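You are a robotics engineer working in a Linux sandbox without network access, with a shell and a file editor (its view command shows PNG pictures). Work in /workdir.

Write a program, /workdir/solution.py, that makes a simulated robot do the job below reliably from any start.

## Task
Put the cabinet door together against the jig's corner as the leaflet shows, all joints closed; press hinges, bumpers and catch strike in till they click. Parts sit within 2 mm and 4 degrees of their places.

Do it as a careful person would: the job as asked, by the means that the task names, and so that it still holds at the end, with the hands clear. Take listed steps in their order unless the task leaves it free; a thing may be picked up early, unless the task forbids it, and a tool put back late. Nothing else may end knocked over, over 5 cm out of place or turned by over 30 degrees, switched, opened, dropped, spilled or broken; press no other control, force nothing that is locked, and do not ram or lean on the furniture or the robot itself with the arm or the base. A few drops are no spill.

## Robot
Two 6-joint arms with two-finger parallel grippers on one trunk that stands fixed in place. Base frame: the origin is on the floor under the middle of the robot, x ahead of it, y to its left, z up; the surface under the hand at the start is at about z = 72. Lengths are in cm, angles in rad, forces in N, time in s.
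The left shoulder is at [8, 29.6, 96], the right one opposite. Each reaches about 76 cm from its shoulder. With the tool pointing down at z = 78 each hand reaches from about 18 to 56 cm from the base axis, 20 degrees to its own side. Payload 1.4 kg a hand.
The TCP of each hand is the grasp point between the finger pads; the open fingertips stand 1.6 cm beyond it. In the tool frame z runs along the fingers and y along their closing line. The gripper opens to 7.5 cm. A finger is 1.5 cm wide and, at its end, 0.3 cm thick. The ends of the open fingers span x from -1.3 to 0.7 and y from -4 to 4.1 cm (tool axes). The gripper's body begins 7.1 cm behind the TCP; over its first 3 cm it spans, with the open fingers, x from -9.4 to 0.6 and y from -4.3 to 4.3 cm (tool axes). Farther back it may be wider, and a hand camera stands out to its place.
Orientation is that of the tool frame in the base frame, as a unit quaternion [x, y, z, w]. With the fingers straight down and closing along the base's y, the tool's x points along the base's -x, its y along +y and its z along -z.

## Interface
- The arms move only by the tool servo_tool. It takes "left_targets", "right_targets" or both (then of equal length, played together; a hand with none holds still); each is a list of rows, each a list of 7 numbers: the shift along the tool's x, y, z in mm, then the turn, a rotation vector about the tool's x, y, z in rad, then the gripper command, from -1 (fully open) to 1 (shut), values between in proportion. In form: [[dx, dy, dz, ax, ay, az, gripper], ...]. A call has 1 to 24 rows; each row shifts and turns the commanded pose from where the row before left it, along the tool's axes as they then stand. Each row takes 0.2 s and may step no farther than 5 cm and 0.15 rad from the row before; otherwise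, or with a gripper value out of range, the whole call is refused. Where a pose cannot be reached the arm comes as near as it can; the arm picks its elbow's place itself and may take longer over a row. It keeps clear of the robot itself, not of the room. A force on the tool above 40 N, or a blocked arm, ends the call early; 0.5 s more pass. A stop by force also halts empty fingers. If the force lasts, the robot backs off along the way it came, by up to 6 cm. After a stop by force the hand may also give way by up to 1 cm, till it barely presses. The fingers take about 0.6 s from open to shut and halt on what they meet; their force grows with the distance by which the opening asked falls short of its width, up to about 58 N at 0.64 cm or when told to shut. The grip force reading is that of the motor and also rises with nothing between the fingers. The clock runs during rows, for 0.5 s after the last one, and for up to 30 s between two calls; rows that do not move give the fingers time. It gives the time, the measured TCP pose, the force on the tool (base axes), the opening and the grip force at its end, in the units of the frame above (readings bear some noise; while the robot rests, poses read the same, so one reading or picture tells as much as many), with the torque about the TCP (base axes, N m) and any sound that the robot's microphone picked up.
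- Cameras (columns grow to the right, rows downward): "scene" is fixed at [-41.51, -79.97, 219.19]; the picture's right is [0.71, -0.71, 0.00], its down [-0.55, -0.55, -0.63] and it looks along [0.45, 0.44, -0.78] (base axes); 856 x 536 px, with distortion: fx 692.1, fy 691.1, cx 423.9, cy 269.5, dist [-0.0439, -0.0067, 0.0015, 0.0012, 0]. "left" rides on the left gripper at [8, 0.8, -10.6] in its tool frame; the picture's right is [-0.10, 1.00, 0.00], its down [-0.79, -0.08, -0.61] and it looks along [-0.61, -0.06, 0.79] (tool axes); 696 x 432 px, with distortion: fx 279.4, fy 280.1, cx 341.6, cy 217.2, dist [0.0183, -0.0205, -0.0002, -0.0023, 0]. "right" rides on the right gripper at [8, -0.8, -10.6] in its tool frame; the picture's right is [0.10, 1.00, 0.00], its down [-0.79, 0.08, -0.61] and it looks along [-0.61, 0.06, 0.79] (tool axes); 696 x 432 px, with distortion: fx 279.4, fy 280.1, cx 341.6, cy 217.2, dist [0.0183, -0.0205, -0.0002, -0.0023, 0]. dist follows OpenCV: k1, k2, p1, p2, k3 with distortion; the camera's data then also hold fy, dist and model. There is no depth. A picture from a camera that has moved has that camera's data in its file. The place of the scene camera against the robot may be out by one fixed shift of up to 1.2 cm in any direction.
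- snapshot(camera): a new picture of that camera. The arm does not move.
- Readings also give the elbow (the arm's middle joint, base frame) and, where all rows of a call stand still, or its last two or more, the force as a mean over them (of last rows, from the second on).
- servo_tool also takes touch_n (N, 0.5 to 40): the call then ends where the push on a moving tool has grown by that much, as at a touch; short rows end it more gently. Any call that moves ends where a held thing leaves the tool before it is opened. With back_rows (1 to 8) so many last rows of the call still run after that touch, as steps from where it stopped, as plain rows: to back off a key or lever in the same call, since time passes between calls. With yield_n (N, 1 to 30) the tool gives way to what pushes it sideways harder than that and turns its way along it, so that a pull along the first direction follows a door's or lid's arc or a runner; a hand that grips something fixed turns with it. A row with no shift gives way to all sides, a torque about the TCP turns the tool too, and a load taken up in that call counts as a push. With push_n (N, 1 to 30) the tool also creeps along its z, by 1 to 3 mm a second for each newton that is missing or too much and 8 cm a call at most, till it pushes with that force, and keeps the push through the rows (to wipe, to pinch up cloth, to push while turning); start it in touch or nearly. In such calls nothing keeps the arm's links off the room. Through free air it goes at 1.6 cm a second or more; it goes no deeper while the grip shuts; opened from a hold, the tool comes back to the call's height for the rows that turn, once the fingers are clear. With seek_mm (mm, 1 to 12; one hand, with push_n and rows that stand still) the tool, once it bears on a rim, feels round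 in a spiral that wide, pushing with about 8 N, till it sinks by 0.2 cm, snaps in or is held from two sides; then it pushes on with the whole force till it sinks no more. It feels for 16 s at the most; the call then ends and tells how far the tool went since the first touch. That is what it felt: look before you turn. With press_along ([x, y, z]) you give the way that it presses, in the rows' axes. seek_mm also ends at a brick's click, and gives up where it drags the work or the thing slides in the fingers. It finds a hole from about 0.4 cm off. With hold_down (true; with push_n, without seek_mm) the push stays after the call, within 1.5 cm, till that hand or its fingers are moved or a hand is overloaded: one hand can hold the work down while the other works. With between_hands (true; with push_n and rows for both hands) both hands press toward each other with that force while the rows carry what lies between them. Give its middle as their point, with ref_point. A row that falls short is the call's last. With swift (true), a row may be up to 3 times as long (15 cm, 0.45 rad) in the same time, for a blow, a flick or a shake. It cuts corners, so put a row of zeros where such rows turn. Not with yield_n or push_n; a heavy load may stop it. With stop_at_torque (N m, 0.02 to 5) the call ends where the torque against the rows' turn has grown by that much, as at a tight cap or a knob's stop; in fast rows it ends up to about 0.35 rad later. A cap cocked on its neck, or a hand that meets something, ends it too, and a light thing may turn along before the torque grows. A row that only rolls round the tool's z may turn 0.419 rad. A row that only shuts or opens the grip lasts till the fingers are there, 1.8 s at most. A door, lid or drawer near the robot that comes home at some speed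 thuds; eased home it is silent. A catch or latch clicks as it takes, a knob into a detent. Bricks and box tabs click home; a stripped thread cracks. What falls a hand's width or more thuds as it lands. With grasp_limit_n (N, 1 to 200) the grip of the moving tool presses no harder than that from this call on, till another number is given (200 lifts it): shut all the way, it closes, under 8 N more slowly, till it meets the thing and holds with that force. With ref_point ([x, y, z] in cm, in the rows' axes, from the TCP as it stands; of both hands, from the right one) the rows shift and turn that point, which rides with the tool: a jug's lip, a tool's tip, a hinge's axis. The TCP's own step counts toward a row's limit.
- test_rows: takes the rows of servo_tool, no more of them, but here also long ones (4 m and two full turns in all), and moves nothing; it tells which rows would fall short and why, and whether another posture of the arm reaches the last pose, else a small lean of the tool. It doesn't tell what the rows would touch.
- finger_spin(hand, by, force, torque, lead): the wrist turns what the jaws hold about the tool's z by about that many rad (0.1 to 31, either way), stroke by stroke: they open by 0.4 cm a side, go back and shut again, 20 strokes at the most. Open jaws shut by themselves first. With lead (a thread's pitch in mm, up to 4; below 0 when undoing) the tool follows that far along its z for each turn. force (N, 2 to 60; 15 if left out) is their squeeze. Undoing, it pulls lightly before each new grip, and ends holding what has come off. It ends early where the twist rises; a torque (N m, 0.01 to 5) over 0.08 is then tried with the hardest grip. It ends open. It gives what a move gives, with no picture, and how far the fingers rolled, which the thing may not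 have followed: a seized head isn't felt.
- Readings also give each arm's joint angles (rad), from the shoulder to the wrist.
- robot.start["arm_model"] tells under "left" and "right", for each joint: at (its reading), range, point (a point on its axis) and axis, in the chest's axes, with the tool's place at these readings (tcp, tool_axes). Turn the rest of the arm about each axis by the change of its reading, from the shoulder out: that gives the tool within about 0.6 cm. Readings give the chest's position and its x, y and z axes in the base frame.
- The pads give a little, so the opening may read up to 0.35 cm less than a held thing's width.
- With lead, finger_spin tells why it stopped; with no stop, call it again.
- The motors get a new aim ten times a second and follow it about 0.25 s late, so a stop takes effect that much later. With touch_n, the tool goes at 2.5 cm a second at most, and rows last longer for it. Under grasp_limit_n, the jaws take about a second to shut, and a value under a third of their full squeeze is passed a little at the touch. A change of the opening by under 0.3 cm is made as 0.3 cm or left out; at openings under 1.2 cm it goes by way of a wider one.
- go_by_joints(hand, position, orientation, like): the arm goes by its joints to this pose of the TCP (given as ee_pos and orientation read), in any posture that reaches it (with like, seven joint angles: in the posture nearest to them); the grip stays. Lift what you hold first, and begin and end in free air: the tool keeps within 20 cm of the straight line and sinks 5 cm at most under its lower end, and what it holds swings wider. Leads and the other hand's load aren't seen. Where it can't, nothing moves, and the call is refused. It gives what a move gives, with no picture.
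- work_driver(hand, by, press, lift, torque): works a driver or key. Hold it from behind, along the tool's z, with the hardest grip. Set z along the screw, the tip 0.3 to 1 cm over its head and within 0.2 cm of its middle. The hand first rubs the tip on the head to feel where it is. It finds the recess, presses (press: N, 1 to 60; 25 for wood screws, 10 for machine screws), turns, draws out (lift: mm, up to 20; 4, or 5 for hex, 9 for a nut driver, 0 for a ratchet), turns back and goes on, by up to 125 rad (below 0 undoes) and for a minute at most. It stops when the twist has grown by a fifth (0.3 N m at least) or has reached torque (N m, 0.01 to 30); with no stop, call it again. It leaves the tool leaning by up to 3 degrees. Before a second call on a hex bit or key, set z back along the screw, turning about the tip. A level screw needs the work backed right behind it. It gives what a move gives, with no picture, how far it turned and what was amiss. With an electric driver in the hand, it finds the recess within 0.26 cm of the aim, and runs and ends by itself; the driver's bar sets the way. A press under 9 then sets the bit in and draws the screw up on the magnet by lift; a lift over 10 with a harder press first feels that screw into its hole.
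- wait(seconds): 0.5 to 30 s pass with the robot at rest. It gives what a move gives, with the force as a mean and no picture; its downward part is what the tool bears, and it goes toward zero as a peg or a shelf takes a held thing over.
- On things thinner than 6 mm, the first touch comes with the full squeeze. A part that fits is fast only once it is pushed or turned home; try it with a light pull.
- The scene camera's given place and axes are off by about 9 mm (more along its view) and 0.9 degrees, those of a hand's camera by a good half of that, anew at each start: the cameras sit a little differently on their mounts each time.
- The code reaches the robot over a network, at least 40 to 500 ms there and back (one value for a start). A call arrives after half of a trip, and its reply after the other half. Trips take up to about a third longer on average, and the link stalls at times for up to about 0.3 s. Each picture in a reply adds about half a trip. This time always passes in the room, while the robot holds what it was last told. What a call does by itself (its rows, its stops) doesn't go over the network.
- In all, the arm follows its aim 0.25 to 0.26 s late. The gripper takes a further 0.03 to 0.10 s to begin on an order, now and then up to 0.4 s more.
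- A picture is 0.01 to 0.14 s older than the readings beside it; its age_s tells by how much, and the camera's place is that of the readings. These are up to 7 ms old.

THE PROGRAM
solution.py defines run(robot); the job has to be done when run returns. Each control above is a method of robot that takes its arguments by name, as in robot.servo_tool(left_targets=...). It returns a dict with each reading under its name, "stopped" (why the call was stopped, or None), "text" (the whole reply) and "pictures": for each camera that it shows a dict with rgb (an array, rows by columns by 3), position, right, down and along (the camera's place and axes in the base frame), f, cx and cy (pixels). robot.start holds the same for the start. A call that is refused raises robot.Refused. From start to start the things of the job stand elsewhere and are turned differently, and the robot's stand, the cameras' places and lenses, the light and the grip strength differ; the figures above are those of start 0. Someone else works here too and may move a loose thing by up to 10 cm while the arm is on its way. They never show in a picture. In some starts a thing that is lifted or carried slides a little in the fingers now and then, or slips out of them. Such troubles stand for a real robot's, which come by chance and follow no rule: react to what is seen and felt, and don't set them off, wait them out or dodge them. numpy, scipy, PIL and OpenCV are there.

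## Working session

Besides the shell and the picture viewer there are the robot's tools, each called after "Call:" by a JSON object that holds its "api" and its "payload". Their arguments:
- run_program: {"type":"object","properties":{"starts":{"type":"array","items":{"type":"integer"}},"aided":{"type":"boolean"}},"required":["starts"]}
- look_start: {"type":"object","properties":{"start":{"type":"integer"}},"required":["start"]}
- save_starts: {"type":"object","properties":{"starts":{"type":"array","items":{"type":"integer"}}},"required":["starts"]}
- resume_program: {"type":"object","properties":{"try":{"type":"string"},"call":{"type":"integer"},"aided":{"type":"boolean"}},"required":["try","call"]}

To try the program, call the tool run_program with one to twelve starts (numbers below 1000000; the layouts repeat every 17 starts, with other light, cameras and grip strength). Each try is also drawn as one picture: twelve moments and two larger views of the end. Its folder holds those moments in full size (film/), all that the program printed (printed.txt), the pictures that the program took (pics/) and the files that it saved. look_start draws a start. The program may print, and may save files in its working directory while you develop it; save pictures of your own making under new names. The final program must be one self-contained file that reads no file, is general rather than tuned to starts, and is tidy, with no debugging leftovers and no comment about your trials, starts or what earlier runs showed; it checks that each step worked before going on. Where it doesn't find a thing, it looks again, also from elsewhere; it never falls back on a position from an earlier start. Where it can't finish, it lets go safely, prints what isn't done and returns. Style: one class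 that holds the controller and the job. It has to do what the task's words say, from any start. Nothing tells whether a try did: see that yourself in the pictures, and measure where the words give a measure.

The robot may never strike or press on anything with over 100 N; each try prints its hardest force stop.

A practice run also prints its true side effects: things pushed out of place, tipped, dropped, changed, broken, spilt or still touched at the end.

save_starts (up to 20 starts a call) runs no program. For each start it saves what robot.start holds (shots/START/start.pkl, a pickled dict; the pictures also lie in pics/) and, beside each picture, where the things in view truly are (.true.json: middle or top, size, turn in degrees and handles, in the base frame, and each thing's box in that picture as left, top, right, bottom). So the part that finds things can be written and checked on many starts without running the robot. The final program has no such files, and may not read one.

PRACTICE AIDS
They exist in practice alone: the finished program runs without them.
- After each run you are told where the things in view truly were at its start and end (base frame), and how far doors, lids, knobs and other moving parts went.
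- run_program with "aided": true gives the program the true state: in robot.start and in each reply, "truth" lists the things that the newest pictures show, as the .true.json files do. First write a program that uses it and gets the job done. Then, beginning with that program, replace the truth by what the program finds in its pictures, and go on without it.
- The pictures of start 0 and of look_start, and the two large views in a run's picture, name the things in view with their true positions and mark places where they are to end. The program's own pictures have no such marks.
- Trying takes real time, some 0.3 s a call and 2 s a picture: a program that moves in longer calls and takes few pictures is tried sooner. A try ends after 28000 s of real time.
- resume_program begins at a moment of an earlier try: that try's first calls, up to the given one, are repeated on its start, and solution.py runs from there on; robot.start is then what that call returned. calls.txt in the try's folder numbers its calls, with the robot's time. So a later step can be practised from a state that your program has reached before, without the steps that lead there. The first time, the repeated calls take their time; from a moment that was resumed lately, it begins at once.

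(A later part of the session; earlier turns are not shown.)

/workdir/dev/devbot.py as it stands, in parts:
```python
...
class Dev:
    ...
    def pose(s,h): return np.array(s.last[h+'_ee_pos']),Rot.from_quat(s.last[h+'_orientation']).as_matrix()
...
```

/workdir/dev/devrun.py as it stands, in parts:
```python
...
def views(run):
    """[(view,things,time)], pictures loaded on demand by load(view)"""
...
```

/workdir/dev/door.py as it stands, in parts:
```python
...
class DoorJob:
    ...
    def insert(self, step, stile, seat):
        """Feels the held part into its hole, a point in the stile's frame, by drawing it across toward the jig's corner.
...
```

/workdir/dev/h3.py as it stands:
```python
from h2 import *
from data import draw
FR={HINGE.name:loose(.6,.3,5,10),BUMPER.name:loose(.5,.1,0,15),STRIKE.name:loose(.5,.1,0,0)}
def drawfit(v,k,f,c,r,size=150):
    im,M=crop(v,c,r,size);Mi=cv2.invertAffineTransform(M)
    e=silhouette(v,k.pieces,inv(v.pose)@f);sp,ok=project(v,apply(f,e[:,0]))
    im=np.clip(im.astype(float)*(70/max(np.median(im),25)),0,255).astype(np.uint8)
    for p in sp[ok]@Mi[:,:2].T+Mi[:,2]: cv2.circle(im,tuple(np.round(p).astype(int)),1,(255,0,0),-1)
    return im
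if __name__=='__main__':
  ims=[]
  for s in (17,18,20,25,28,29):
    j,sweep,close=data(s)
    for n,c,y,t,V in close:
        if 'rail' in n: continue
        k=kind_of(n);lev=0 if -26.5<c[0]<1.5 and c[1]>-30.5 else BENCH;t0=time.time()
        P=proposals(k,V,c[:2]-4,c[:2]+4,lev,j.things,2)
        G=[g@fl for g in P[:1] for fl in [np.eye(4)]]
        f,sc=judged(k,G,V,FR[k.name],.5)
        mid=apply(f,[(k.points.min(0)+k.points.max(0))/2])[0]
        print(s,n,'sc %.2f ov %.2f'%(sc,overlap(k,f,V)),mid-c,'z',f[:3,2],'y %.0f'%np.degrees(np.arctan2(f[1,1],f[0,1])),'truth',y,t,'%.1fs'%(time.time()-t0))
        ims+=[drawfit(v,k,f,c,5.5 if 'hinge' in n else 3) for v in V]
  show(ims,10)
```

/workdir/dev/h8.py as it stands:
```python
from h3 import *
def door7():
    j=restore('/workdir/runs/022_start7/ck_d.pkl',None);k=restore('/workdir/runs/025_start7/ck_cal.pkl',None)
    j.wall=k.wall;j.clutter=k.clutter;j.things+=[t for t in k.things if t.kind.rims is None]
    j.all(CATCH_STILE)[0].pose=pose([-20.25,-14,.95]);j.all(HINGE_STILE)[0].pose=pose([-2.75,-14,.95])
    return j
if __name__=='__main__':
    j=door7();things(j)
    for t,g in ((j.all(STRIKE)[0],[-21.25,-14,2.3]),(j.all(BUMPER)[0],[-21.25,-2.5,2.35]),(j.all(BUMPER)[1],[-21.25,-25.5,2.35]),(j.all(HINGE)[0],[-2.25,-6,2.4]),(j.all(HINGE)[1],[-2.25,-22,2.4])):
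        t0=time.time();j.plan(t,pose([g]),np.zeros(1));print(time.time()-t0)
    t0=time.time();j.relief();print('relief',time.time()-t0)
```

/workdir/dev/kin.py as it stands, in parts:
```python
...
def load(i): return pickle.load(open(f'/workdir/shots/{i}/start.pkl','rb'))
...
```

```bash
cd /workdir; for r in 105 122; do echo == $r; grep  "###" -A400 runs/044_start$r/printed.txt | cut -c1-200 | grep -v "^\s*$" | grep -v "^  File\|^    " | head -70; done
```

```text
== 105
### hinge 68.3 [ 16.11 -54.48   1.1 ] [-0.65 -0.72 -0.24]
[201]  loosen [23.45 23.59 23.67 23.7  24.07 24.08] [[-3.5, 0.0], [-5.0, 0.0], [-3.2, -1.3], [-3.2, 1.3], [-4.6, 1.9], [-2.5, -2.5]]
[201]  fingertips 1 [ 0.73  0.01 -0.68] 28.5
[213]   fit hinge 0.99 0.81 [ 0.08 -0.22  0.   -0.   -0.    0.01] [ 16.19 -54.71   1.34]
[221]  touched -0.9370968356812428 3.2322557 [-0.04  1.43  0.71  0.08  1.53 -1.89]
[227]  dragged [-3.5  0.   0. ] [-3.    0.05  0.08 -0.   -0.03  0.  ]
[229]  dragged [-3.5  0.   0. ] [-3.04 -0.02  0.05 -0.   -0.03  0.  ]
[230]  dragged [-3.5  0.   0. ] [-3.14 -0.03  0.08 -0.   -0.03  0.  ]
[244] again hinge 0.84 [ 13.27 -54.54   1.28]
[244] plan hinge l inf = inf+2.2+inf+inf GOAL [-2.2 -6.   1.9] 1.0 z [-0.51 -0.71 -0.49] [-0.26  0.    0.97] cam 0.9 0.3 w 1.7 0.6 
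[244] plan hinge l inf = inf+2.2+inf+inf GOAL [-2.2 -6.   1.9] 1.0 z [-0.51 -0.71 -0.49] [-0.26  0.    0.97] cam 0.9 0.3 w 1.7 0.6 
[244]  loosen [23.05 23.1  23.12 23.13 23.44 23.54] [[-4.2, -1.7], [-4.5, 0.0], [-3.2, -3.2], [-4.2, 1.7], [-1.7, 4.2], [-1.7, -4.2]]
[244]  fingertips 1 [ 0.79 -0.08 -0.61] 22.8
[263]   fit hinge 0.57 0.75 [-0.06 -0.05  0.   -0.    0.    0.01] [ 13.2  -54.59   1.28]
[269]  touched -1.0871713190681183 3.1754436 [-0.1   1.3   0.87 -0.03  1.56  0.54]
[274]  dragged [-4.16 -1.72  0.  ] [-4.55 -1.37 -1.04  0.01  0.01  0.01]
[293] again hinge 0.05 [  8.31 -55.76   1.3 ]
[293] find hinge 0.86 [ 10.55 -56.75   1.21] [-0.35 -0.9  -0.26]
[293] find hinge 0.47 [ 11.03 -57.63   1.24] [-0.47 -0.83 -0.3 ]
[293] find hinge 0.45 [ -1.48 -63.86   0.95] [0.05 0.06 1.  ]
[293] find hinge 0.4 [ 10.2  -55.98   1.61] [-0.17 -0.92 -0.35]
[293] plan hinge l inf = inf+2.2+inf+inf GOAL [-2.2 -6.   1.9] 1.0 z [-0.31 -0.81 -0.5 ] [-0.26  0.    0.97] cam 0.9 0.3 w 1.7 0.6 
[293] plan hinge l inf = inf+2.2+inf+inf GOAL [-2.2 -6.   1.9] 1.0 z [-0.31 -0.81 -0.5 ] [-0.26  0.    0.97] cam 0.9 0.3 w 1.7 0.6 
[293]  loosen [23.82 23.89 24.3  24.5  24.76 24.8 ] [[0.0, 5.5], [-5.1, 2.1], [2.1, 5.1], [-5.5, 0.0], [-6.5, 2.7], [3.9, 3.9]]
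[293]  fingertips 1 [ 0.68 -0.18 -0.71] 17.3
[315] restless 0.1513274595042155
[316]   fit hinge 0.57 0.74 [ 0.17 -0.1   0.   -0.   -0.   -0.01] [ 10.71 -56.86   1.27]
[321]  touched -0.20118004132870482 3.1643267 [-0.11  1.21  0.93  0.12  1.67  0.18]
[327]  dragged [0.  5.5 0. ] [-1.12  6.06 -1.59  0.01  0.05  0.01]
[345] again hinge 0.01 [  8.84 -50.82   1.27]
[345] find hinge 0.87 [ 10.17 -56.     1.31] [ 0.33 -0.9  -0.29]
[345] find hinge 0.67 [  9.99 -55.79   1.19] [ 0.41 -0.88 -0.23]
[345] find hinge 0.56 [ -1.65 -64.91   0.75] [0.02 0.   1.  ]
[345] find hinge 0.34 [ 12.72 -63.48   1.28] [-0.22  0.94 -0.25]
[345]  loosen [26.61 27.6  27.72 64.39 64.45 64.55] [[-7.0, 0.0], [0.0, 7.0], [0.0, 9.5], [-3.5, 0.0], [-3.2, 1.3], [-5.0, 0.0]]
[345]  fingertips 1 [ 0.68 -0.18 -0.71] 18.6
[366]   fit hinge 0.5 0.7 [-0.11 -0.12  0.   -0.   -0.    0.02] [ 10.06 -56.12   1.39]
[376]  touched -0.7028830743231325 3.307387 [-0.08  1.22  0.92  0.12  1.69  0.21]
[384]  dragged [-7.  0.  0.] [-8.89  0.38 -2.77  0.01  0.08  0.01]
[402] restless 0.3657868231634383
[403] again hinge 0.0 [  0.66 -55.58   1.22]
[403] find hinge 0.81 [  6.76 -57.44   1.15] [ 0.74 -0.61 -0.28]
[403] find hinge 0.67 [ -1.16 -64.99   0.73] [0.07 0.12 0.99]
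[403] find hinge 0.5 [  6.78 -57.12   1.35] [ 0.77 -0.58 -0.26]
[403] find hinge 0.46 [  6.16 -57.47   1.17] [ 0.79 -0.56 -0.25]
[403] plan hinge l inf = inf+2.2+inf+inf GOAL [-2.2 -6.   1.9] 1.0 z [ 0.66 -0.54 -0.52] [-0.26  0.    0.97] cam 0.9 0.3 w 1.7 0.6 
[403] plan hinge l inf = inf+2.2+inf+inf GOAL [-2.2 -6.   1.9] 1.0 z [ 0.66 -0.54 -0.52] [-0.26  0.    0.97] cam 0.9 0.3 w 1.7 0.6 
[403]  loosen [20.4  20.54 21.22 21.39 22.4  22.96] [[-4.2, 1.7], [-3.2, 3.2], [-5.5, 2.3], [-4.5, 0.0], [0.0, 4.5], [-6.0, 0.0]]
[403]  fingertips 1 [ 0.52 -0.16 -0.84] 15.0
[426]   fit hinge 1.18 0.75 [ 0.24 -0.18  0.    0.   -0.    0.  ] [  7.   -57.62   1.34]
[431]  touched -0.310737514273975 3.2535515 [-0.17  1.22  0.81  0.43  1.63  0.6 ]
[436]  dragged [-4.16  1.72  0.  ] [-3.98  1.53 -0.28 -0.   -0.01  0.  ]
[455] again hinge 0.06 [  3.96 -56.35   1.13]
[455] find hinge 0.96 [  6.66 -57.71   1.38] [ 0.75 -0.59 -0.29]
[455] find hinge 0.96 [  6.62 -57.69   1.4 ] [ 0.75 -0.59 -0.28]
[455] find hinge 0.53 [ -1.49 -64.62   0.66] [-0.03 -0.05  1.  ]
[455] find hinge 0.52 [ -1.18 -63.8    0.61] [0.01 0.05 1.  ]
[455] plan hinge l inf = inf+2.2+inf+inf GOAL [-2.2 -6.   1.9] 1.0 z [ 0.66 -0.53 -0.53] [-0.26  0.    0.97] cam 0.8 0.3 w 1.7 0.6 
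[455] plan hinge l inf = inf+2.2+inf+inf GOAL [-2.2 -6.   1.9] 1.0 z [ 0.66 -0.53 -0.53] [-0.26  0.    0.97] cam 0.8 0.3 w 1.7 0.6 
[455]  loosen [20.98 21.08 21.88 22.69 23.02 24.79] [[-5.1, 2.1], [-3.9, 3.9], [-4.9, 4.9], [-5.5, 0.0], [-6.4, 6.4], [-7.0, 0.0]]
[455]  fingertips 1 [ 0.53 -0.12 -0.84] 14.9
[474]   fit hinge 1.01 0.73 [ 0.26 -0.11  0.   -0.   -0.    0.  ] [  6.92 -57.82   1.4 ]
[481]  touched -0.8384941730475157 3.320371 [-0.11  1.25  0.78  0.42  1.63 -0.24]
[487]  dragged [-5.08  2.1   0.  ] [-6.58  2.63 -2.29  0.01  0.06  0.  ]
Traceback (most recent call last):
devrun.Late
   hinge stile [-9.09 16.54  0.35] z [0. 0. 1.] yaw -178
   catch stile [-13.71   7.46   0.35] z [0. 0. 1.] yaw -177
   rail [-17.6   26.52   0.35] z [0. 0. 1.] yaw 84
   rail [ 1.39 25.4   0.35] z [0. 0. 1.] yaw 75
== 122
### hinge 68.2 [ 16.11 -54.59   1.1 ] [-0.66 -0.71 -0.23]
[187]  loosen [22.5  22.53 23.01 23.15 23.28 23.69] [[-3.2, -1.3], [-3.2, 1.3], [-3.5, 0.0], [-3.5, -3.5], [-3.5, 3.5], [-5.0, 0.0]]
[187]  fingertips 1 [ 0.73  0.01 -0.68] 28.2
[198]   fit hinge 1.04 0.83 [ 0.05 -0.13  0.    0.    0.    0.02] [ 16.16 -54.72   1.4 ]
[204]  touched -0.9448024787097582 3.3042173 [-0.03  1.42  0.73  0.07  1.54 -1.88]
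[210]  dragged [-3.23 -1.34  0.  ] [-2.89 -0.99 -0.14 -0.   -0.02  0.01]
[211]  dragged [-3.23 -1.34  0.  ] [-3.02 -1.04 -0.12 -0.   -0.01  0.01]
[212]  dragged [-3.23 -1.34  0.  ] [-3.05 -1.13 -0.16  0.   -0.01  0.01]
[226] restless 0.2184032966784108
[227] again hinge 0.79 [ 13.32 -55.82   1.49]
[227] plan hinge l inf = inf+2.2+inf+inf GOAL [-2.2 -6.   1.9] 1.0 z [-0.61 -0.67 -0.43] [-0.26  0.    0.97] cam 0.9 0.3 w 1.7 0.6 
[227] plan hinge l inf = inf+2.2+inf+inf GOAL [-2.2 -6.   1.9] 1.0 z [-0.61 -0.67 -0.43] [-0.26  0.    0.97] cam 0.9 0.3 w 1.7 0.6 
[227]  loosen [21.39 21.41 21.41 21.54 21.57 21.76] [[-4.5, 0.0], [-4.2, 1.7], [-4.2, -1.7], [-3.2, -3.2], [-1.7, -4.2], [-3.2, 3.2]]
[227]  fingertips 1 [ 0.79 -0.08 -0.61] 22.9
[243]   fit hinge 0.42 0.21 [-0.33  0.07  0.   -0.    0.    0.13] [ 12.99 -55.74   1.68]
[249]  touched -0.2527926078593188 3.5295005 [-0.14  1.3   0.83 -0.01  1.53  0.52]
[255]  dragged [-4.5  0.   0. ] [-5.22  0.65 -1.75  0.01  0.04  0.01]
[273] again hinge 0.06 [  7.55 -55.16   2.03]
[273] find hinge 0.84 [ 10.62 -56.49   1.34] [-0.38 -0.89 -0.26]
[273] find hinge 0.51 [ -1.32 -63.83   0.82] [-0.02 -0.01  1.  ]
[273] find hinge 0.41 [ -1.68 -63.62   0.51] [-0.02 -0.    1.  ]
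[273] find hinge 0.34 [ 10.18 -55.49   1.36] [-0.17 -0.95 -0.25]
[273] plan hinge l inf = inf+2.2+inf+inf GOAL [-2.2 -6.   1.9] 1.0 z [-0.33 -0.8  -0.5 ] [-0.26  0.    0.97] cam 0.9 0.3 w 1.7 0.6 
[273] plan hinge l inf = inf+2.2+inf+inf GOAL [-2.2 -6.   1.9] 1.0 z [-0.33 -0.8  -0.5 ] [-0.26  0.    0.97] cam 0.9 0.3 w 1.7 0.6 
[273]  loosen [24.19 24.31 24.65 24.75 25.19 25.24] [[2.1, 5.1], [0.0, 5.5], [-5.5, 0.0], [-6.5, 2.7], [-5.1, 2.1], [0.0, 7.0]]
[273]  fingertips 1 [ 0.71  0.   -0.71] 18.7
[296]   fit hinge 0.63 0.72 [ 0.03 -0.03  0.   -0.    0.   -0.02] [ 10.65 -56.52   1.34]
[301]  touched -0.22035988821607333 3.2362144 [-0.15  1.18  1.    0.08  1.46 -0.03]
[306]  dragged [2.1  5.08 0.  ] [ 0.97  5.74 -2.06  0.01  0.05  0.01]
[324] again hinge 0.1 [ 10.91 -50.73   1.58]
[324] find hinge 0.91 [ 11.85 -53.44   0.76] [0.02 0.   1.  ]
[324] find hinge 0.62 [ -2.15 -65.01   0.29] [-0.02 -0.04  1.  ]
[324] find hinge 0.61 [ -1.87 -63.62   0.59] [-0.04  0.02  1.  ]
[324] find hinge 0.23 [ 11.13 -53.55   1.07] [ 0.92 -0.25 -0.3 ]
[324] plan hinge r 64.1 = 15.0+1.0+2.3+45.8 stage [-19.  -55.4   0.6] 1.0 z [ 0.62 -0.53 -0.58] [ 0.4  -0.7  -0.59] cam -0.8 -0.8 w 1.7 4.3 SKEW 60
[345]   fit hinge 0.68 0.67 [ 0.07 -0.16 -0.05  0.02  0.04 -0.04] [ 11.92 -53.6    0.71]
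[349] FAILED RuntimeError("the fingers don't get round the hinge")
[366] again hinge 0.72 [ 11.71 -53.89   1.04]
[366] plan hinge r 66.1 = 15.9+2.3+2.1+45.8 stage [-19.  -55.4   0.6] 1.0 z [ 0.6  -0.53 -0.6 ] [ 0.4  -0.7  -0.59] cam -0.8 -0.8 w 1.7 4.3 SKEW 60
[381]   fit hinge 0.5 0.25 [ 0.28  0.19 -0.21  0.11  0.09 -0.09] [ 11.99 -53.7    0.83]
[414] FAILED RuntimeError("the fingers don't get round the hinge")
[428] again hinge 0.52 [ 11.87 -53.72   1.14]
[428] find hinge 0.84 [ -1.84 -63.43   0.79] [-0.01 -0.03  1.  ]
[428] find hinge 0.79 [ 11.94 -53.47   0.69] [0.01 0.   1.  ]
[428] find hinge 0.43 [ 11.9  -53.97   1.16] [ 0.37  0.9  -0.21]
[428] find hinge 0.1 [ 15.57 -45.91   0.74] [-0.03 -0.02  1.  ]
[428]  loosen [ 9.89 11.4  11.42 12.42 12.92 12.95] [[-4.9, 4.9], [-9.5, 0.0], [-8.8, 3.6], [-6.7, 6.7], [-12.0, 0.0], [-11.1, 4.6]]
[428]  fingertips 1 [ 0.31  0.17 -0.93] 9.1
[446]   fit hinge 0.45 0.28 [ 0.24 -0.15  0.    0.    0.    0.04] [ -1.6  -63.58   0.79]
[454]  touched -0.4614140864473466 7.4133425 [-0.29  0.98  1.06  0.73  1.3  -1.47]
[460]  dragged [-4.95  4.95  0.  ] [-6.32  5.4  -1.7   0.02  0.06 -0.  ]
[474] again hinge 0.0 [ -8.17 -58.29   0.98]
[474] find hinge 0.56 [ -3.03 -61.19   1.04] [-0.03 -0.02  1.  ]
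[483] restless 0.17578395831246602
[489]  close 0.51 [ -2.98 -60.67   0.96] [0.05 0.04 1.  ]
[489] find hinge 0.54 [ -3.66 -59.41   0.77] [ 0.01 -0.    1.  ]
[499]  close 0.66 [ -3.98 -59.53   0.54] [0.02 0.01 1.  ]
[499] find hinge 0.52 [ -3.71 -59.36   0.85] [-0.02 -0.    1.  ]
[499] find hinge 0.24 [-20.16 -68.66   0.93] [-0.02 -0.04  1.  ]
[499] plan hinge r 51.5 = 3.0+1.5+1.2+45.8 stage [-19.  -55.4   0.6] 1.0 z [ 0.2   0.13 -0.97] [ 0.13 -0.22 -0.97] cam -0.2 -0.3 w 1.7 1.1 
Traceback (most recent call last):
devrun.Late
   hinge stile [-9.12 16.57  0.35] z [0. 0. 1.] yaw -178
   catch stile [-13.72   7.48   0.35] z [0. 0. 1.] yaw -177
   rail [-17.62  26.52   0.35] z [0. 0. 1.] yaw 84
   rail [ 1.36 25.44  0.35] z [0. 0. 1.] yaw 75
   plank [-17.74 -50.75   0.89] z [ 0.02 -0.01  1.  ] yaw -2
   plank [-14.13 -43.49   0.79] z [ 0.02 -0.02  1.  ] yaw -179
   plank [ -9.42 -36.28   0.62] z [ 0.1  -0.02  1.  ] yaw 177
   block [  5.63 -44.44   0.15] z [0. 0. 1.] yaw 89
```

```bash
cd /workdir; ls -la dev/cache | head -50; ls runs/*/ck_cal.pkl 2>/dev/null | head -50; ls -d runs/*/pics 2>/dev/null | head; find runs -name '*.png' | grep -v film.png | wc -l; cat dev/p2.py | head -60
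```

```text
total 595000
drwxr-xr-x  2 agent agent     4096 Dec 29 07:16 .
drwxr-xr-x 17 agent agent     4096 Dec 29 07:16 ..
-rw-r--r--  1 agent agent  2666690 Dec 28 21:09 cal0.pkl
-rw-r--r--  1 agent agent  2666707 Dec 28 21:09 cal1.pkl
-rw-r--r--  1 agent agent  2666707 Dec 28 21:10 cal11.pkl
-rw-r--r--  1 agent agent  2666702 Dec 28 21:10 cal16.pkl
-rw-r--r--  1 agent agent  2666700 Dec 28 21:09 cal2.pkl
-rw-r--r--  1 agent agent  2666705 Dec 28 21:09 cal3.pkl
-rw-r--r--  1 agent agent  2666702 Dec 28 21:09 cal5.pkl
-rw-r--r--  1 agent agent  2666703 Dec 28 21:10 cal9.pkl
-rw-r--r--  1 agent agent     2685 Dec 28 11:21 j0left.pkl
-rw-r--r--  1 agent agent     2685 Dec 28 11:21 j0right.pkl
-rw-r--r--  1 agent agent     2685 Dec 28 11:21 j10left.pkl
-rw-r--r--  1 agent agent     2685 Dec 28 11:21 j10right.pkl
-rw-r--r--  1 agent agent     2685 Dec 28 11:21 j11left.pkl
-rw-r--r--  1 agent agent     2685 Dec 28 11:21 j11right.pkl
-rw-r--r--  1 agent agent     2685 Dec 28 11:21 j1left.pkl
-rw-r--r--  1 agent agent     2685 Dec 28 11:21 j1right.pkl
-rw-r--r--  1 agent agent     2685 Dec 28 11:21 j2left.pkl
-rw-r--r--  1 agent agent     2685 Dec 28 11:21 j2right.pkl
-rw-r--r--  1 agent agent     2685 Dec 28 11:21 j3left.pkl
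-rw-r--r--  1 agent agent     2685 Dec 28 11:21 j3right.pkl
-rw-r--r--  1 agent agent     2685 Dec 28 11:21 j4left.pkl
-rw-r--r--  1 agent agent     2685 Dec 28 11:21 j4right.pkl
-rw-r--r--  1 agent agent     2685 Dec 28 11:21 j5left.pkl
-rw-r--r--  1 agent agent     2685 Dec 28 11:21 j5right.pkl
-rw-r--r--  1 agent agent     2685 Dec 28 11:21 j6left.pkl
-rw-r--r--  1 agent agent     2685 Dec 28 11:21 j6right.pkl
-rw-r--r--  1 agent agent     2685 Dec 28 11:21 j7left.pkl
-rw-r--r--  1 agent agent     2685 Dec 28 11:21 j7right.pkl
-rw-r--r--  1 agent agent     2685 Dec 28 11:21 j8left.pkl
-rw-r--r--  1 agent agent     2685 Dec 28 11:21 j8right.pkl
-rw-r--r--  1 agent agent     2685 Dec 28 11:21 j9left.pkl
-rw-r--r--  1 agent agent     2685 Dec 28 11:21 j9right.pkl
-rw-r--r--  1 agent agent 23235141 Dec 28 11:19 s0left.pkl
-rw-r--r--  1 agent agent 23235142 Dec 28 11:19 s0right.pkl
-rw-r--r--  1 agent agent 23235141 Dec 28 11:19 s10left.pkl
-rw-r--r--  1 agent agent 23235142 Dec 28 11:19 s10right.pkl
-rw-r--r--  1 agent agent 23235141 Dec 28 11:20 s11left.pkl
-rw-r--r--  1 agent agent 23235142 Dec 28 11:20 s11right.pkl
-rw-r--r--  1 agent agent 23235141 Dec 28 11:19 s1left.pkl
-rw-r--r--  1 agent agent 23235142 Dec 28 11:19 s1right.pkl
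-rw-r--r--  1 agent agent 23235141 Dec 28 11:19 s2left.pkl
-rw-r--r--  1 agent agent 23235142 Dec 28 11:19 s2right.pkl
-rw-r--r--  1 agent agent 23235141 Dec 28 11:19 s3left.pkl
-rw-r--r--  1 agent agent 23235142 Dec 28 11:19 s3right.pkl
-rw-r--r--  1 agent agent 23235141 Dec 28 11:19 s4left.pkl
-rw-r--r--  1 agent agent 23235142 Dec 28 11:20 s4right.pkl
-rw-r--r--  1 agent agent 23235141 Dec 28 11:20 s5left.pkl
runs/002_start1/pics
runs/032_start7/pics
2
from h8 import *
import copy
CORN=[(46.4,23.8),(56.4,18.8),(56.4,18.8),(61.4,18.8),(51.4,13.8),(46.4,28.8),(46.4,13.8),(51.4,13.8),(51.4,28.8),(51.4,28.8),(56.4,33.8),(46.4,33.8),(51.4,23.8),(51.4,23.8),(51.4,23.8),(51.4,33.8),(51.4,23.8)]
LAY=pickle.load(open('/workdir/dev/lay.pkl','rb'))
def hw_pose(n,c,y,t):
    if n=='hinge': k=HINGE; f=turned(Z,y+90)@k.rests[int(t>45)]
    elif n=='bumper': k=BUMPER; f=turned(Z,y)@k.rests[0]
    else: k=STRIKE; f=k.rests[0]
    m=apply(f,[k.middle])[0]; lev=0 if -26.5<c[0]<1.5 and -30.5<c[1]<1.5 else BENCH
    return k,pose([c[0]-m[0],c[1]-m[1],lev])@f
def synth(i,door=True):
    j=door7(); j.things=[t for t in j.things if t.kind.rims is not None and t.kind is not BLOCK and (door or t.kind in (JIG,LEAFLET))]
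    for a in j.arms: a.state[24:30]=[-CORN[i][0],-CORN[i][1],-72.6,0,0,0]
    for n,c,y,t in LAY[i]:
        if n in('hinge','bumper','catch strike'): j.things.append(thing_at(*hw_pose(n,c,y,t)))
        elif not door:
            k={'plank':PLANK,'rail':RAIL,'hinge stile':HINGE_STILE,'catch stile':CATCH_STILE}[n]
            j.things.append(thing_at(k,pose([c[0],c[1],c[2]+.05])@turned(Z,y+(0 if k is RAIL else 90))))
    return j
if __name__=='__main__':
    j=door7();things(j);print();things(synth(7))
```

```bash
cd /workdir; python3 - <<'E'
import json,glob
for i in range(17):
    out=[]
    for f in glob.glob(f'shots/{i}/pics/*.true.json'):
        d=json.load(open(f))
        for t in (d if isinstance(d,list) else d['things']):
            if t['name'] in('cup hinge','press-in bumper','catch strike'): out.append((t['name'][:5],tuple(t['centre'][:2]),t['tilt']))
    print(i,sorted(set(out)))
E
sed -n 1,250p dev/src/20_pictures.py | cut -c1-200
```

```text
0 [('catch', (50.4, -36.7), 0), ('cup h', (29.9, -36.6), 105), ('cup h', (61.8, -20.2), 105), ('press', (46.3, -13.2), 90), ('press', (47.2, -26.2), 90)]
1 [('catch', (72.1, -31.2), 0), ('cup h', (53.7, -20.7), 0), ('cup h', (54.9, -33.9), 105), ('press', (49.5, -44.7), 90), ('press', (51.3, 1.3), 90)]
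2 [('catch', (54.2, 2.8), 0), ('cup h', (46.8, -39.9), 105), ('cup h', (56.0, -22.8), 105), ('press', (49.9, -8.3), 90), ('press', (73.9, -20.6), 90)]
3 [('catch', (74.0, -23.3), 0), ('cup h', (50.2, -40.2), 105), ('cup h', (75.8, -37.7), 105), ('press', (47.6, -3.1), 90), ('press', (59.4, -35.9), 90)]
4 [('catch', (42.0, -16.1), 0), ('cup h', (34.6, -45.8), 105), ('cup h', (59.1, -43.4), 105), ('press', (34.8, -9.0), 90), ('press', (68.4, -24.5), 90)]
5 [('cup h', (52.6, -30.9), 105), ('cup h', (56.7, -16.1), 105), ('press', (40.5, 12.1), 90), ('press', (47.0, -16.0), 90)]
6 [('catch', (28.3, -2.2), 0), ('cup h', (53.6, -43.4), 105), ('cup h', (60.3, -46.0), 105), ('press', (46.5, -37.9), 90), ('press', (58.5, -22.0), 90)]
7 [('catch', (51.4, -28.1), 0), ('cup h', (52.1, -35.3), 105), ('cup h', (59.2, -45.1), 105), ('press', (38.7, -44.2), 90), ('press', (65.3, -31.5), 90)]
8 [('catch', (43.3, 12.2), 0), ('cup h', (28.9, -33.0), 105), ('cup h', (62.9, -22.5), 93), ('press', (50.3, -17.3), 90), ('press', (64.2, -12.2), 90)]
9 [('catch', (67.3, -20.1), 0), ('cup h', (39.7, -31.4), 105), ('cup h', (62.6, -27.7), 105), ('press', (47.7, 17.8), 90), ('press', (68.1, -15.2), 90)]
10 [('catch', (58.1, -8.0), 0), ('cup h', (47.0, -28.0), 105), ('cup h', (67.0, -14.8), 105), ('press', (48.8, 8.5), 90), ('press', (59.9, -22.0), 90)]
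11 [('catch', (41.1, 26.4), 0), ('cup h', (52.5, -19.4), 105), ('cup h', (62.9, -12.1), 105), ('press', (45.7, 20.8), 90), ('press', (61.8, -19.8), 90)]
12 [('catch', (44.3, 6.0), 0), ('cup h', (60.5, -11.9), 103), ('cup h', (62.0, -30.0), 105), ('press', (50.4, -30.3), 90), ('press', (50.5, -9.2), 90)]
13 [('catch', (43.5, -40.4), 0), ('cup h', (51.4, -19.2), 105), ('cup h', (65.1, -30.7), 105), ('press', (56.2, -33.9), 90), ('press', (60.4, -18.4), 90)]
14 [('catch', (51.7, -21.9), 0), ('cup h', (64.1, -16.4), 105), ('cup h', (66.0, -25.9), 105), ('press', (38.4, 9.9), 90), ('press', (49.0, 5.5), 90)]
15 [('catch', (49.7, -7.3), 0), ('cup h', (36.2, -27.6), 105), ('cup h', (66.4, -18.9), 105), ('press', (34.4, 17.0), 90), ('press', (54.0, -1.9), 90)]
16 [('catch', (44.2, -1.6), 0), ('cup h', (51.0, -30.5), 105), ('cup h', (67.4, -15.3), 105), ('press', (34.3, -36.8), 90), ('press', (48.9, -18.5), 90)]
# ---------------------------------------------------------------- pictures

BENCH_TONE = np.float32([55, 100, 128])
# By material: how its tones step at its outline, from outside to inside.
TINTS = {WOOD: [2, 0, 0], WHITE: [1, 0.5, 0], PLATE: [2, 0, 0], METAL: [0, 1, 0], RUBBER: [-0.3, 1, 0]}


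def pixels(view, local):
    """Where points given in the camera's frame appear in its picture."""
    depth = np.maximum(local[..., 2], 0.5)
    x, y = local[..., 0] / depth, local[..., 1] / depth
    k1, k2, p1, p2 = view.distortion[:4].tolist()
    r = x * x + y * y
    fade = 3.2 / np.maximum(r, 3.2)
    gain = 1 + fade * r * (k1 + fade * r * k2)
    (fx, _, cx), (_, fy, cy) = view.lens[:2].tolist()
    return np.stack([fx * (x * gain + fade * (2 * p1 * x * y + p2 * (r + 2 * x * x))) + cx,
                     fy * (y * gain + fade * (p1 * (r + 2 * y * y) + 2 * p2 * x * y)) + cy], -1).astype(np.float32)


def sample(image, spots, mode=cv2.INTER_LINEAR):
    """The image's values at these pixel positions; zero outside it."""
    flat = spots.reshape(-1, 2).astype(np.float32)
    padded = np.concatenate([flat, np.zeros((1024 - len(flat) % 1024, 2), np.float32)]).reshape(-1, 1024, 2)
    values = cv2.remap(image, padded, None, mode).reshape(-1, *image.shape[2:])[:len(flat)]
    return values.reshape(spots.shape[:-1] + image.shape[2:])


def project(view, points):
    """Pixels of base-frame points, and which of them the picture shows clear of the gripper."""
    back = inv(view.pose).astype(points.dtype)
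    local = points @ back[:3, :3].T + back[:3, 3]
    spots = pixels(view, local)
    return spots, (local[..., 2] > 1) & (sample(view.clear, spots, cv2.INTER_NEAREST) > 0)


def rays(view, spots):
    """Directions of these pixels in the camera's frame, at unit depth."""
    flat = cv2.undistortPointsIter(np.asarray(spots, float).reshape(-1, 1, 2), view.lens, view.distortion, None, None,
                                   (cv2.TERM_CRITERIA_COUNT, 20, 0)).reshape(-1, 2)
    return np.column_stack([flat, np.ones(len(flat))])


def paint(image, view, pieces, value, margin=0):
    """Fills in the outlines of convex pieces given in the camera's frame."""
    for piece in pieces:
        outline = cv2.convexHull(np.round(pixels(view, piece) * 8).astype(np.int32))
        cv2.fillConvexPoly(image, outline, value, shift=3)
        if margin:
            cv2.polylines(image, [outline], True, value, 2 * margin, shift=3)
    return image


def clear_of_gripper(view, mount):
    """The mask of pixels that show neither the camera's own gripper nor the lens's rim."""
    rows, columns = view.rgb.shape[:2]
    mask = np.zeros((rows, columns), np.uint8)
    cv2.circle(mask, (columns // 2, rows // 2), int(1.3 * view.lens[0, 0]), 1, -1)
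    mask[:2], mask[-2:], mask[:, :2], mask[:, -2:] = 0, 0, 0, 0
    pieces = [side for i in range(len(FINGER) - 1) for side in finger_points(view.opening, FINGER[i:i + 2])]
    pieces.append(grid([-9.4, 0.8], [-4.6, 4.6], [-9, -6.3]))
    return paint(mask, view, [apply(inv(mount), piece) for piece in pieces], 0, margin=3)


def log_tones(rgb):
    """Brightness, blueness and greenness, as logarithms: a shadow changes the first one alone."""
    logs = np.log(rgb.astype(np.float32) + 6)
    return logs @ np.array([[1 / 3, -1, -0.5], [1 / 3, 0, 1], [1 / 3, 1, -0.5]], np.float32)


def bench_tone(views, points):
    """The log_tones of the bench top, the brownest thing among these points, as one camera sees it."""
    sights = [(view, *project(view, points)) for view in views]
    tones = log_tones(np.concatenate([sample(cv2.blur(view.rgb, (3, 3)), spots[seen]) for view, spots, seen in sights]))
    brown = np.abs(tones[:, 1] - np.percentile(tones[:, 1], 12)) < 0.06
    return np.median(tones[brown], 0)


def toned(rgb, bench):
    """The picture in brightness, blueness and greenness, scaled so that the bench top reads BENCH_TONE."""
    tones = log_tones(cv2.GaussianBlur(rgb.astype(np.float32), (0, 0), 0.6)) - bench
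    tones[..., 0] = np.exp(tones[..., 0]) - 1
    return np.clip(BENCH_TONE + 0.5 + tones * np.float32([BENCH_TONE[0], 100, 100]), 0, 255).astype(np.uint8)


def likeness(tones, colour):
    """From 0 to 1, how much these tones look like that material."""
    light, blue, green = np.moveaxis(tones.astype(np.float32) - BENCH_TONE, -1, 0)

    def above(values, low, high):
        return np.clip((values - low) / (high - low), 0, 1)

    if colour == TABLE:
        return above(blue, 30, 15) * above(green, -11, -6)
    if colour == WOOD:
        return above(light + blue, -10, 90) * above(blue, 48, 36)
    if colour == WHITE:
        return above(light, 5, 50) * above(blue, 30, 45)
    if colour == PLATE:
        return above(green, -4, -10) * above(light, 10, -15)
    if colour == METAL:
        return above(blue - 22 * above(light, 5, -25), 25, 45)
    return above(blue + 25 * above(light, -39, -48), 45, 70) * above(light, 10, -10)


def plane(low, high, step, z):
    """A level grid of points, x along the rows and y along the columns."""
    xs, ys = np.arange(low[0], high[0], step), np.arange(low[1], high[1], step)
    return grid(xs, ys, [z]).astype(np.float32).reshape(len(xs), len(ys), 3)


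# ---------------------------------------------------------------- calibration

def outline_distance(rgb):
    """Signed distance in pixels to the outline of the dark gripper before a light wall, at threefold size."""
    grey = cv2.resize(rgb.mean(2, dtype=np.float32), None, fx=3, fy=3, interpolation=cv2.INTER_CUBIC)
    rows, columns = grey.shape
    split = cv2.threshold(grey[rows // 2:, columns // 5:-columns // 5].clip(0, 255).astype(np.uint8), 0, 1, cv2.THRESH_OTSU)[0]
    low, high = (cv2.blur(spread(grey, np.ones((25, 25))), (9, 9)) for spread in (cv2.erode, cv2.dilate))
    dark = grey < np.where((low < split) & (high > split) & (high - low > 70), (low + high) / 2, split)
    outlines = cv2.findContours(dark.astype(np.uint8), cv2.RETR_EXTERNAL, cv2.CHAIN_APPROX_NONE)[0]
    gripper = max(outlines, key=lambda outline: cv2.pointPolygonTest(outline, (columns / 2, 0.95 * rows), True))
    inside = cv2.drawContours(np.zeros(dark.shape, np.uint8), [gripper], -1, 1, -1)
    distance = cv2.distanceTransform(1 - inside, cv2.DIST_L2, 5) - cv2.distanceTransform(inside, cv2.DIST_L2, 5)
    return cv2.GaussianBlur(distance + inside - np.float32(0.5), (0, 0), 1.2) / 3


def mount_from_fingers(hand, views):
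    """The twist from the drawn to the true camera mount by the fingers' outline, and the misfit in pixels."""
    maps = [outline_distance(view.rgb) for view in views]
    along = np.linspace(0, 1, 7)[:, None, None]
    edges = FINGER_EDGES[:, 1:4] * (1 - along) + FINGER_EDGES[:, 4:] * along

    def misfit(scaled):
        back, parts = inv(nudged(drawn_mount(hand), scaled * MOUNT_SPREAD)), []
        for view, distance in zip(views, maps):
            points = (edges + FINGER_EDGES[:, :1] * view.opening / 2 * Y).reshape(-1, 3) * [1, HANDS[hand], 1]
            spots = pixels(view, apply(back, points)) * 3 + 1
            parts.append(ndimage.map_coordinates(distance, spots.T[::-1], order=1, mode="nearest"))
        return np.concatenate(parts + [0.3 * scaled])

    def slopes(scaled):
        return optimize.approx_fprime(scaled, misfit, 0.01)

    fit = optimize.least_squares(misfit, np.zeros(6), slopes, loss="soft_l1", f_scale=0.5)
    return fit.x * MOUNT_SPREAD, np.percentile(np.abs(fit.fun), 80)


def matched_features(views, level):
    """Features of the bench in all views: the view and the ray of each, and the pairs that look alike."""
    sift = cv2.SIFT_create(contrastThreshold=0.015, edgeThreshold=6, enable_precise_upscale=True)
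    found = []
    for view in views:
        y = view.pose[1, 3]
        points = plane([14, y - 33], [76, y + 33], 0.12, level)
        spots, seen = project(view, points)
        flat = sample(cv2.cvtColor(view.rgb, cv2.COLOR_RGB2GRAY), spots, cv2.INTER_CUBIC)
        keys = sift.detect(flat, cv2.erode(seen.astype(np.uint8), np.ones((11, 11))))
        keys = [cv2.KeyPoint(*key.pt, key.size, 0, key.response, key.octave)
                for key in {key.pt: key for key in keys if key.size < 12}.values()]
        looks = sift.compute(flat, keys)[1]
        at = np.array([key.pt for key in keys])
        places = points[0, 0] + np.column_stack([at[:, ::-1] * 0.12, np.zeros(len(at))])
        found.append((places, rays(view, project(view, places)[0]), np.sqrt(looks / looks.sum(1, keepdims=True))))
    first = np.cumsum([0] + [len(places) for places, _, _ in found])
    pairs = []
    for (i, a), (j, b) in itertools.combinations(enumerate(found), 2):
        alike = (a[2] @ b[2].T) * (length(a[0][:, None] - b[0]) < 8)
        rows, best = np.arange(len(alike)), alike.argmax(1)
        second, top = np.partition(alike, -2)[:, -2:].T
        good = (alike.argmax(0)[best] == rows) & (top > 0.9) & (1 - top < 0.55 * (1 - second))
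        if good.sum() >= 8:
            pairs.append(np.column_stack([first[i] + rows[good], first[j] + best[good]]))
    owners = np.repeat(np.arange(len(views)), np.diff(first))
    return owners, np.concatenate([ray for _, ray, _ in found]), np.concatenate(pairs)


def true_frames(hand, state, joints, terms):
    """The frames of forward by a calibration state: the joints' errors, the camera mount's, then the robot's pose."""
    return pose(state[24:27], state[27:30]) @ forward(hand, joints + (terms * state[:18].reshape(3, 6)).sum(-2))


def modelled_cameras(views, state):
    """Camera poses and their derivatives by the state, which goes on with a small twist for each view."""
    hand, terms = views[0].hand, np.array([view.terms for view in views])
    frames = true_frames(hand, state, np.array([view.joints for view in views]), terms)
    cameras = frames[:, -1] @ nudged(drawn_mount(hand), state[18:24])
    by_joints = np.tile(jacobian(hand, frames, cameras[:, :3, 3]).transpose(0, 2, 1), 3) * terms.reshape(-1, 1, 18)
    by_base = [carried(state[24:27], camera[:3, 3]) for camera in cameras]
    slopes = np.concatenate([by_joints, np.kron(np.eye(2), frames[:, -1, :3, :3]), by_base], 2).reshape(-1, 30)
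    return nudged(cameras, state[30:].reshape(-1, 6)), np.hstack([slopes, np.eye(len(slopes))])


def adjust_bundle(views, state, prior, spread, sightings, level, level_spread, scales):
    """Fits the state and the landmarks to sightings (view, landmark, ray).

    Returns them, the state's information matrix and each sighting's misfit in pixels.
    """
    owners, marks, directions = sightings
    count, rows, focal = marks.max() + 1, np.arange(len(marks) + 1), views[0].lens[0, 0]
    cameras = modelled_cameras(views, state)[0][owners]
    sight = np.einsum("nij,nj->ni", cameras[:, :3, :3], directions)
    hits = cameras[:, :3, 3] + sight * ((level - cameras[:, 2, 3]) / sight[:, 2])[:, None]
    points = np.column_stack([np.bincount(marks, column) / np.bincount(marks) for column in hits.T])
    for scale in scales:
        cameras, slopes = modelled_cameras(views, state)
        turn, reach = cameras[owners, :3, :3], points[marks] - cameras[owners, :3, 3]
        local = np.einsum("nji,nj->ni", turn, reach)
        image = local[:, :2] / local[:, 2:]
        error = (directions[:, :2] - image) * focal
        weight = 2 / scale / np.sqrt(1 + (length(error) / scale) ** 2)
        by_point = (np.eye(3)[:2] - image[:, :, None] * Z) @ turn.transpose(0, 2, 1)
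        by_point *= (weight * focal / local[:, 2])[:, None, None]
        by_camera = np.concatenate([-by_point, np.cross(by_point, reach[:, None])], 2)
        blocks = np.tile(np.diag([0.01, 0.01, level_spread ** -2]), (count, 1, 1))
        np.add.at(blocks, marks, by_point.transpose(0, 2, 1) @ by_point)
        undo = sparse.bsr_matrix((np.linalg.inv(blocks), np.arange(count), np.arange(count + 1)))
        by_point = sparse.bsr_matrix((by_point, marks, rows))
        by_camera = sparse.bsr_matrix((by_camera, owners, rows), (2 * len(marks), 6 * len(views)))
        pull, mixed = (error * weight[:, None]).ravel(), by_camera.T @ by_point
        point_pull = by_point.T @ pull + np.outer(level - points[:, 2], Z).ravel() / level_spread ** 2
        normal = slopes.T @ (by_camera.T @ by_camera - mixed @ undo @ mixed.T).toarray() @ slopes
        drive = slopes.T @ (by_camera.T @ pull - mixed @ (undo @ point_pull))
        normal += np.diag(spread ** -2)
        step = np.linalg.solve(normal, drive + (prior - state) / spread ** 2)
        state = state + step
        points += (undo @ (point_pull - mixed.T @ (slopes @ step))).reshape(-1, 3)
    return state, points, normal, length(error)


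def calibration(views, mount, level):
    """The state of modelled_cameras that explains how the bench looks in one arm's views, and its information matrix."""
    prior = np.r_[JOINT_ERRORS.ravel(), mount, np.zeros(6 + 6 * len(views))]
    spread = np.r_[JOINT_ERROR_SPREAD.ravel(), np.repeat([0.015, 0.0007, 1e-5, 1e-6], 3), np.tile(VIEW_SPREAD, len(views))]
    owners, directions, pairs = matched_features(views, level)
    ends = pairs.ravel()
    sightings = owners[ends], np.arange(len(ends)) // 2, directions[ends]
    state, points, _, misfit = adjust_bundle(views, prior, prior, spread, sightings, level, 1.0, np.geomspace(60, 3, 9))
    pairs = pairs[(misfit.reshape(-1, 2).max(1) < 2.5) & (np.abs(points[:, 2] - level) < 3)]
    tracks = connected_components(sparse.coo_matrix((np.ones(len(pairs)), pairs.T), (len(owners),) * 2), False)[1]
    sizes, seen_from = np.bincount(tracks), np.bincount(np.unique(np.column_stack([tracks, owners]), axis=0)[:, 0])
    keep = ((sizes >= 3) & (sizes == seen_from))[tracks]
    sightings = owners[keep], np.unique(tracks[keep], return_inverse=True)[1], directions[keep]
    scales = np.r_[np.geomspace(4, 0.6, 6), [0.6] * 5]
    state, _, information, _ = adjust_bundle(views, state, prior, spread, sightings, level, 100.0, scales)
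    information[24:30] = information[:, 24:30] = 0
    return state, information
```

```bash
cd /workdir/dev; ls cache | tr '\n' ' '; grep -l "cache/s" *.py; cat h8.py | head -30; python3 - <<'E'
import sys; sys.path.insert(0,'.')
from devrun import *
for r in ('042_start88','044_start88','044_start105'):
    V=views(r); print(r,len(V))
    for v in V[4:8]+V[26:33]: print('  ',v.hand,v.time,v.pose[:3,3],v.pose[:3,2],v.bench)
E
```

```text
cal0.pkl cal1.pkl cal11.pkl cal16.pkl cal2.pkl cal3.pkl cal5.pkl cal9.pkl j0left.pkl j0right.pkl j10left.pkl j10right.pkl j11left.pkl j11right.pkl j1left.pkl j1right.pkl j2left.pkl j2right.pkl j3left.pkl j3right.pkl j4left.pkl j4right.pkl j5left.pkl j5right.pkl j6left.pkl j6right.pkl j7left.pkl j7right.pkl j8left.pkl j8right.pkl j9left.pkl j9right.pkl s0left.pkl s0right.pkl s10left.pkl s10right.pkl s11left.pkl s11right.pkl s1left.pkl s1right.pkl s2left.pkl s2right.pkl s3left.pkl s3right.pkl s4left.pkl s4right.pkl s5left.pkl s5right.pkl s6left.pkl s6right.pkl s7left.pkl s7right.pkl s8left.pkl s8right.pkl s9left.pkl s9right.pkl t0.pkl t1.pkl t10.pkl t11.pkl t2.pkl t3.pkl t4.pkl t5.pkl t6.pkl t7.pkl t8.pkl t9.pkl g1.py
g2.py
g3.py
from h3 import *
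def door7():
    j=restore('/workdir/runs/022_start7/ck_d.pkl',None);k=restore('/workdir/runs/025_start7/ck_cal.pkl',None)
    j.wall=k.wall;j.clutter=k.clutter;j.things+=[t for t in k.things if t.kind.rims is None]
    j.all(CATCH_STILE)[0].pose=pose([-20.25,-14,.95]);j.all(HINGE_STILE)[0].pose=pose([-2.75,-14,.95])
    return j
if __name__=='__main__':
    j=door7();things(j)
    for t,g in ((j.all(STRIKE)[0],[-21.25,-14,2.3]),(j.all(BUMPER)[0],[-21.25,-2.5,2.35]),(j.all(BUMPER)[1],[-21.25,-25.5,2.35]),(j.all(HINGE)[0],[-2.25,-6,2.4]),(j.all(HINGE)[1],[-2.25,-22,2.4])):
        t0=time.time();j.plan(t,pose([g]),np.zeros(1));print(time.time()-t0)
    t0=time.time();j.relief();print('relief',time.time()-t0)
042_start88 134
   left 22.6 [23.23 49.16 98.87] [ 0.49  0.07 -0.87] None
   right 24.2 [24.02 -2.16 98.57] [ 0.47  0.19 -0.86] None
   left 28.3 [32.33 51.18 94.15] [ 0.89 -0.06 -0.46] None
   right 29.8 [32.64 -0.53 93.83] [ 0.89  0.06 -0.45] None
   left 131.3 [-13.92  22.29  28.21] [-0.06 -0.38 -0.92] [ 3.51 -0.58  0.12]
   left 135.7 [ 1.17 16.87 27.23] [ 0.11 -0.17 -0.98] [ 3.51 -0.58  0.12]
   left 141.6 [-10.64 -13.28  28.31] [-0.31 -0.23 -0.92] [ 3.51 -0.58  0.12]
   right 160.7 [  3.74 -43.13  27.09] [-0.07  0.42 -0.9 ] [ 3.95 -0.47  0.12]
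   right 164.8 [  2.67 -50.39  26.63] [ 0.1   0.18 -0.98] [ 3.95 -0.47  0.12]
   right 168.7 [ -2.89 -50.93  27.29] [-0.1   0.13 -0.99] [ 3.95 -0.47  0.12]
   right 173.4 [-14.43 -55.66  27.78] [-0.07  0.39 -0.92] [ 3.95 -0.47  0.12]
044_start88 61
   left 21.5 [23.19 49.19 98.9 ] [ 0.49  0.07 -0.87] None
   right 23.0 [24.08 -2.22 98.62] [ 0.47  0.19 -0.86] None
   left 27.1 [32.24 51.12 94.13] [ 0.89 -0.06 -0.46] None
   right 28.6 [32.61 -0.48 93.85] [ 0.89  0.06 -0.45] None
   left 128.9 [-13.89  22.21  28.17] [-0.06 -0.38 -0.92] [ 3.44 -0.58  0.12]
   left 133.4 [ 1.19 16.73 27.38] [ 0.11 -0.17 -0.98] [ 3.44 -0.58  0.12]
   left 139.2 [-10.63 -13.4   28.18] [-0.31 -0.22 -0.92] [ 3.44 -0.58  0.12]
   right 158.7 [  0.14 -36.96  26.81] [ 0.06  0.21 -0.98] [ 3.92 -0.47  0.12]
   right 162.9 [  2.73 -50.45  26.92] [ 0.1   0.18 -0.98] [ 3.92 -0.47  0.12]
   right 166.8 [ -2.88 -50.93  27.23] [-0.1   0.12 -0.99] [ 3.92 -0.47  0.12]
   right 171.2 [-14.46 -55.7   27.77] [-0.07  0.39 -0.92] [ 3.92 -0.47  0.12]
044_start105 49
   left 21.5 [23.53 49.15 98.23] [ 0.48  0.07 -0.87] None
   right 23.0 [24.45 -2.58 97.8 ] [ 0.46  0.19 -0.87] None
   left 27.0 [32.93 50.9  93.63] [ 0.88 -0.05 -0.46] None
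   right 28.5 [33.55 -0.88 93.87] [ 0.89  0.07 -0.45] None
   left 128.5 [-14.29  22.18  27.51] [-0.05 -0.38 -0.92] [ 4.12 -0.36  0.12]
   left 132.9 [ 0.96 16.83 26.56] [ 0.11 -0.17 -0.98] [ 4.12 -0.36  0.12]
   left 138.6 [-11.12 -13.09  27.47] [-0.3  -0.23 -0.92] [ 4.12 -0.36  0.12]
   right 157.6 [  0.82 -36.62  26.33] [ 0.06  0.2  -0.98] [ 4.51 -0.39  0.09]
   right 161.7 [  3.16 -50.28  26.52] [ 0.1   0.17 -0.98] [ 4.51 -0.39  0.09]
   right 165.5 [ -2.4  -50.88  26.43] [-0.11  0.12 -0.99] [ 4.51 -0.39  0.09]
   right 170.0 [-13.8  -55.53  26.98] [-0.07  0.39 -0.92] [ 4.51 -0.39  0.09]
```

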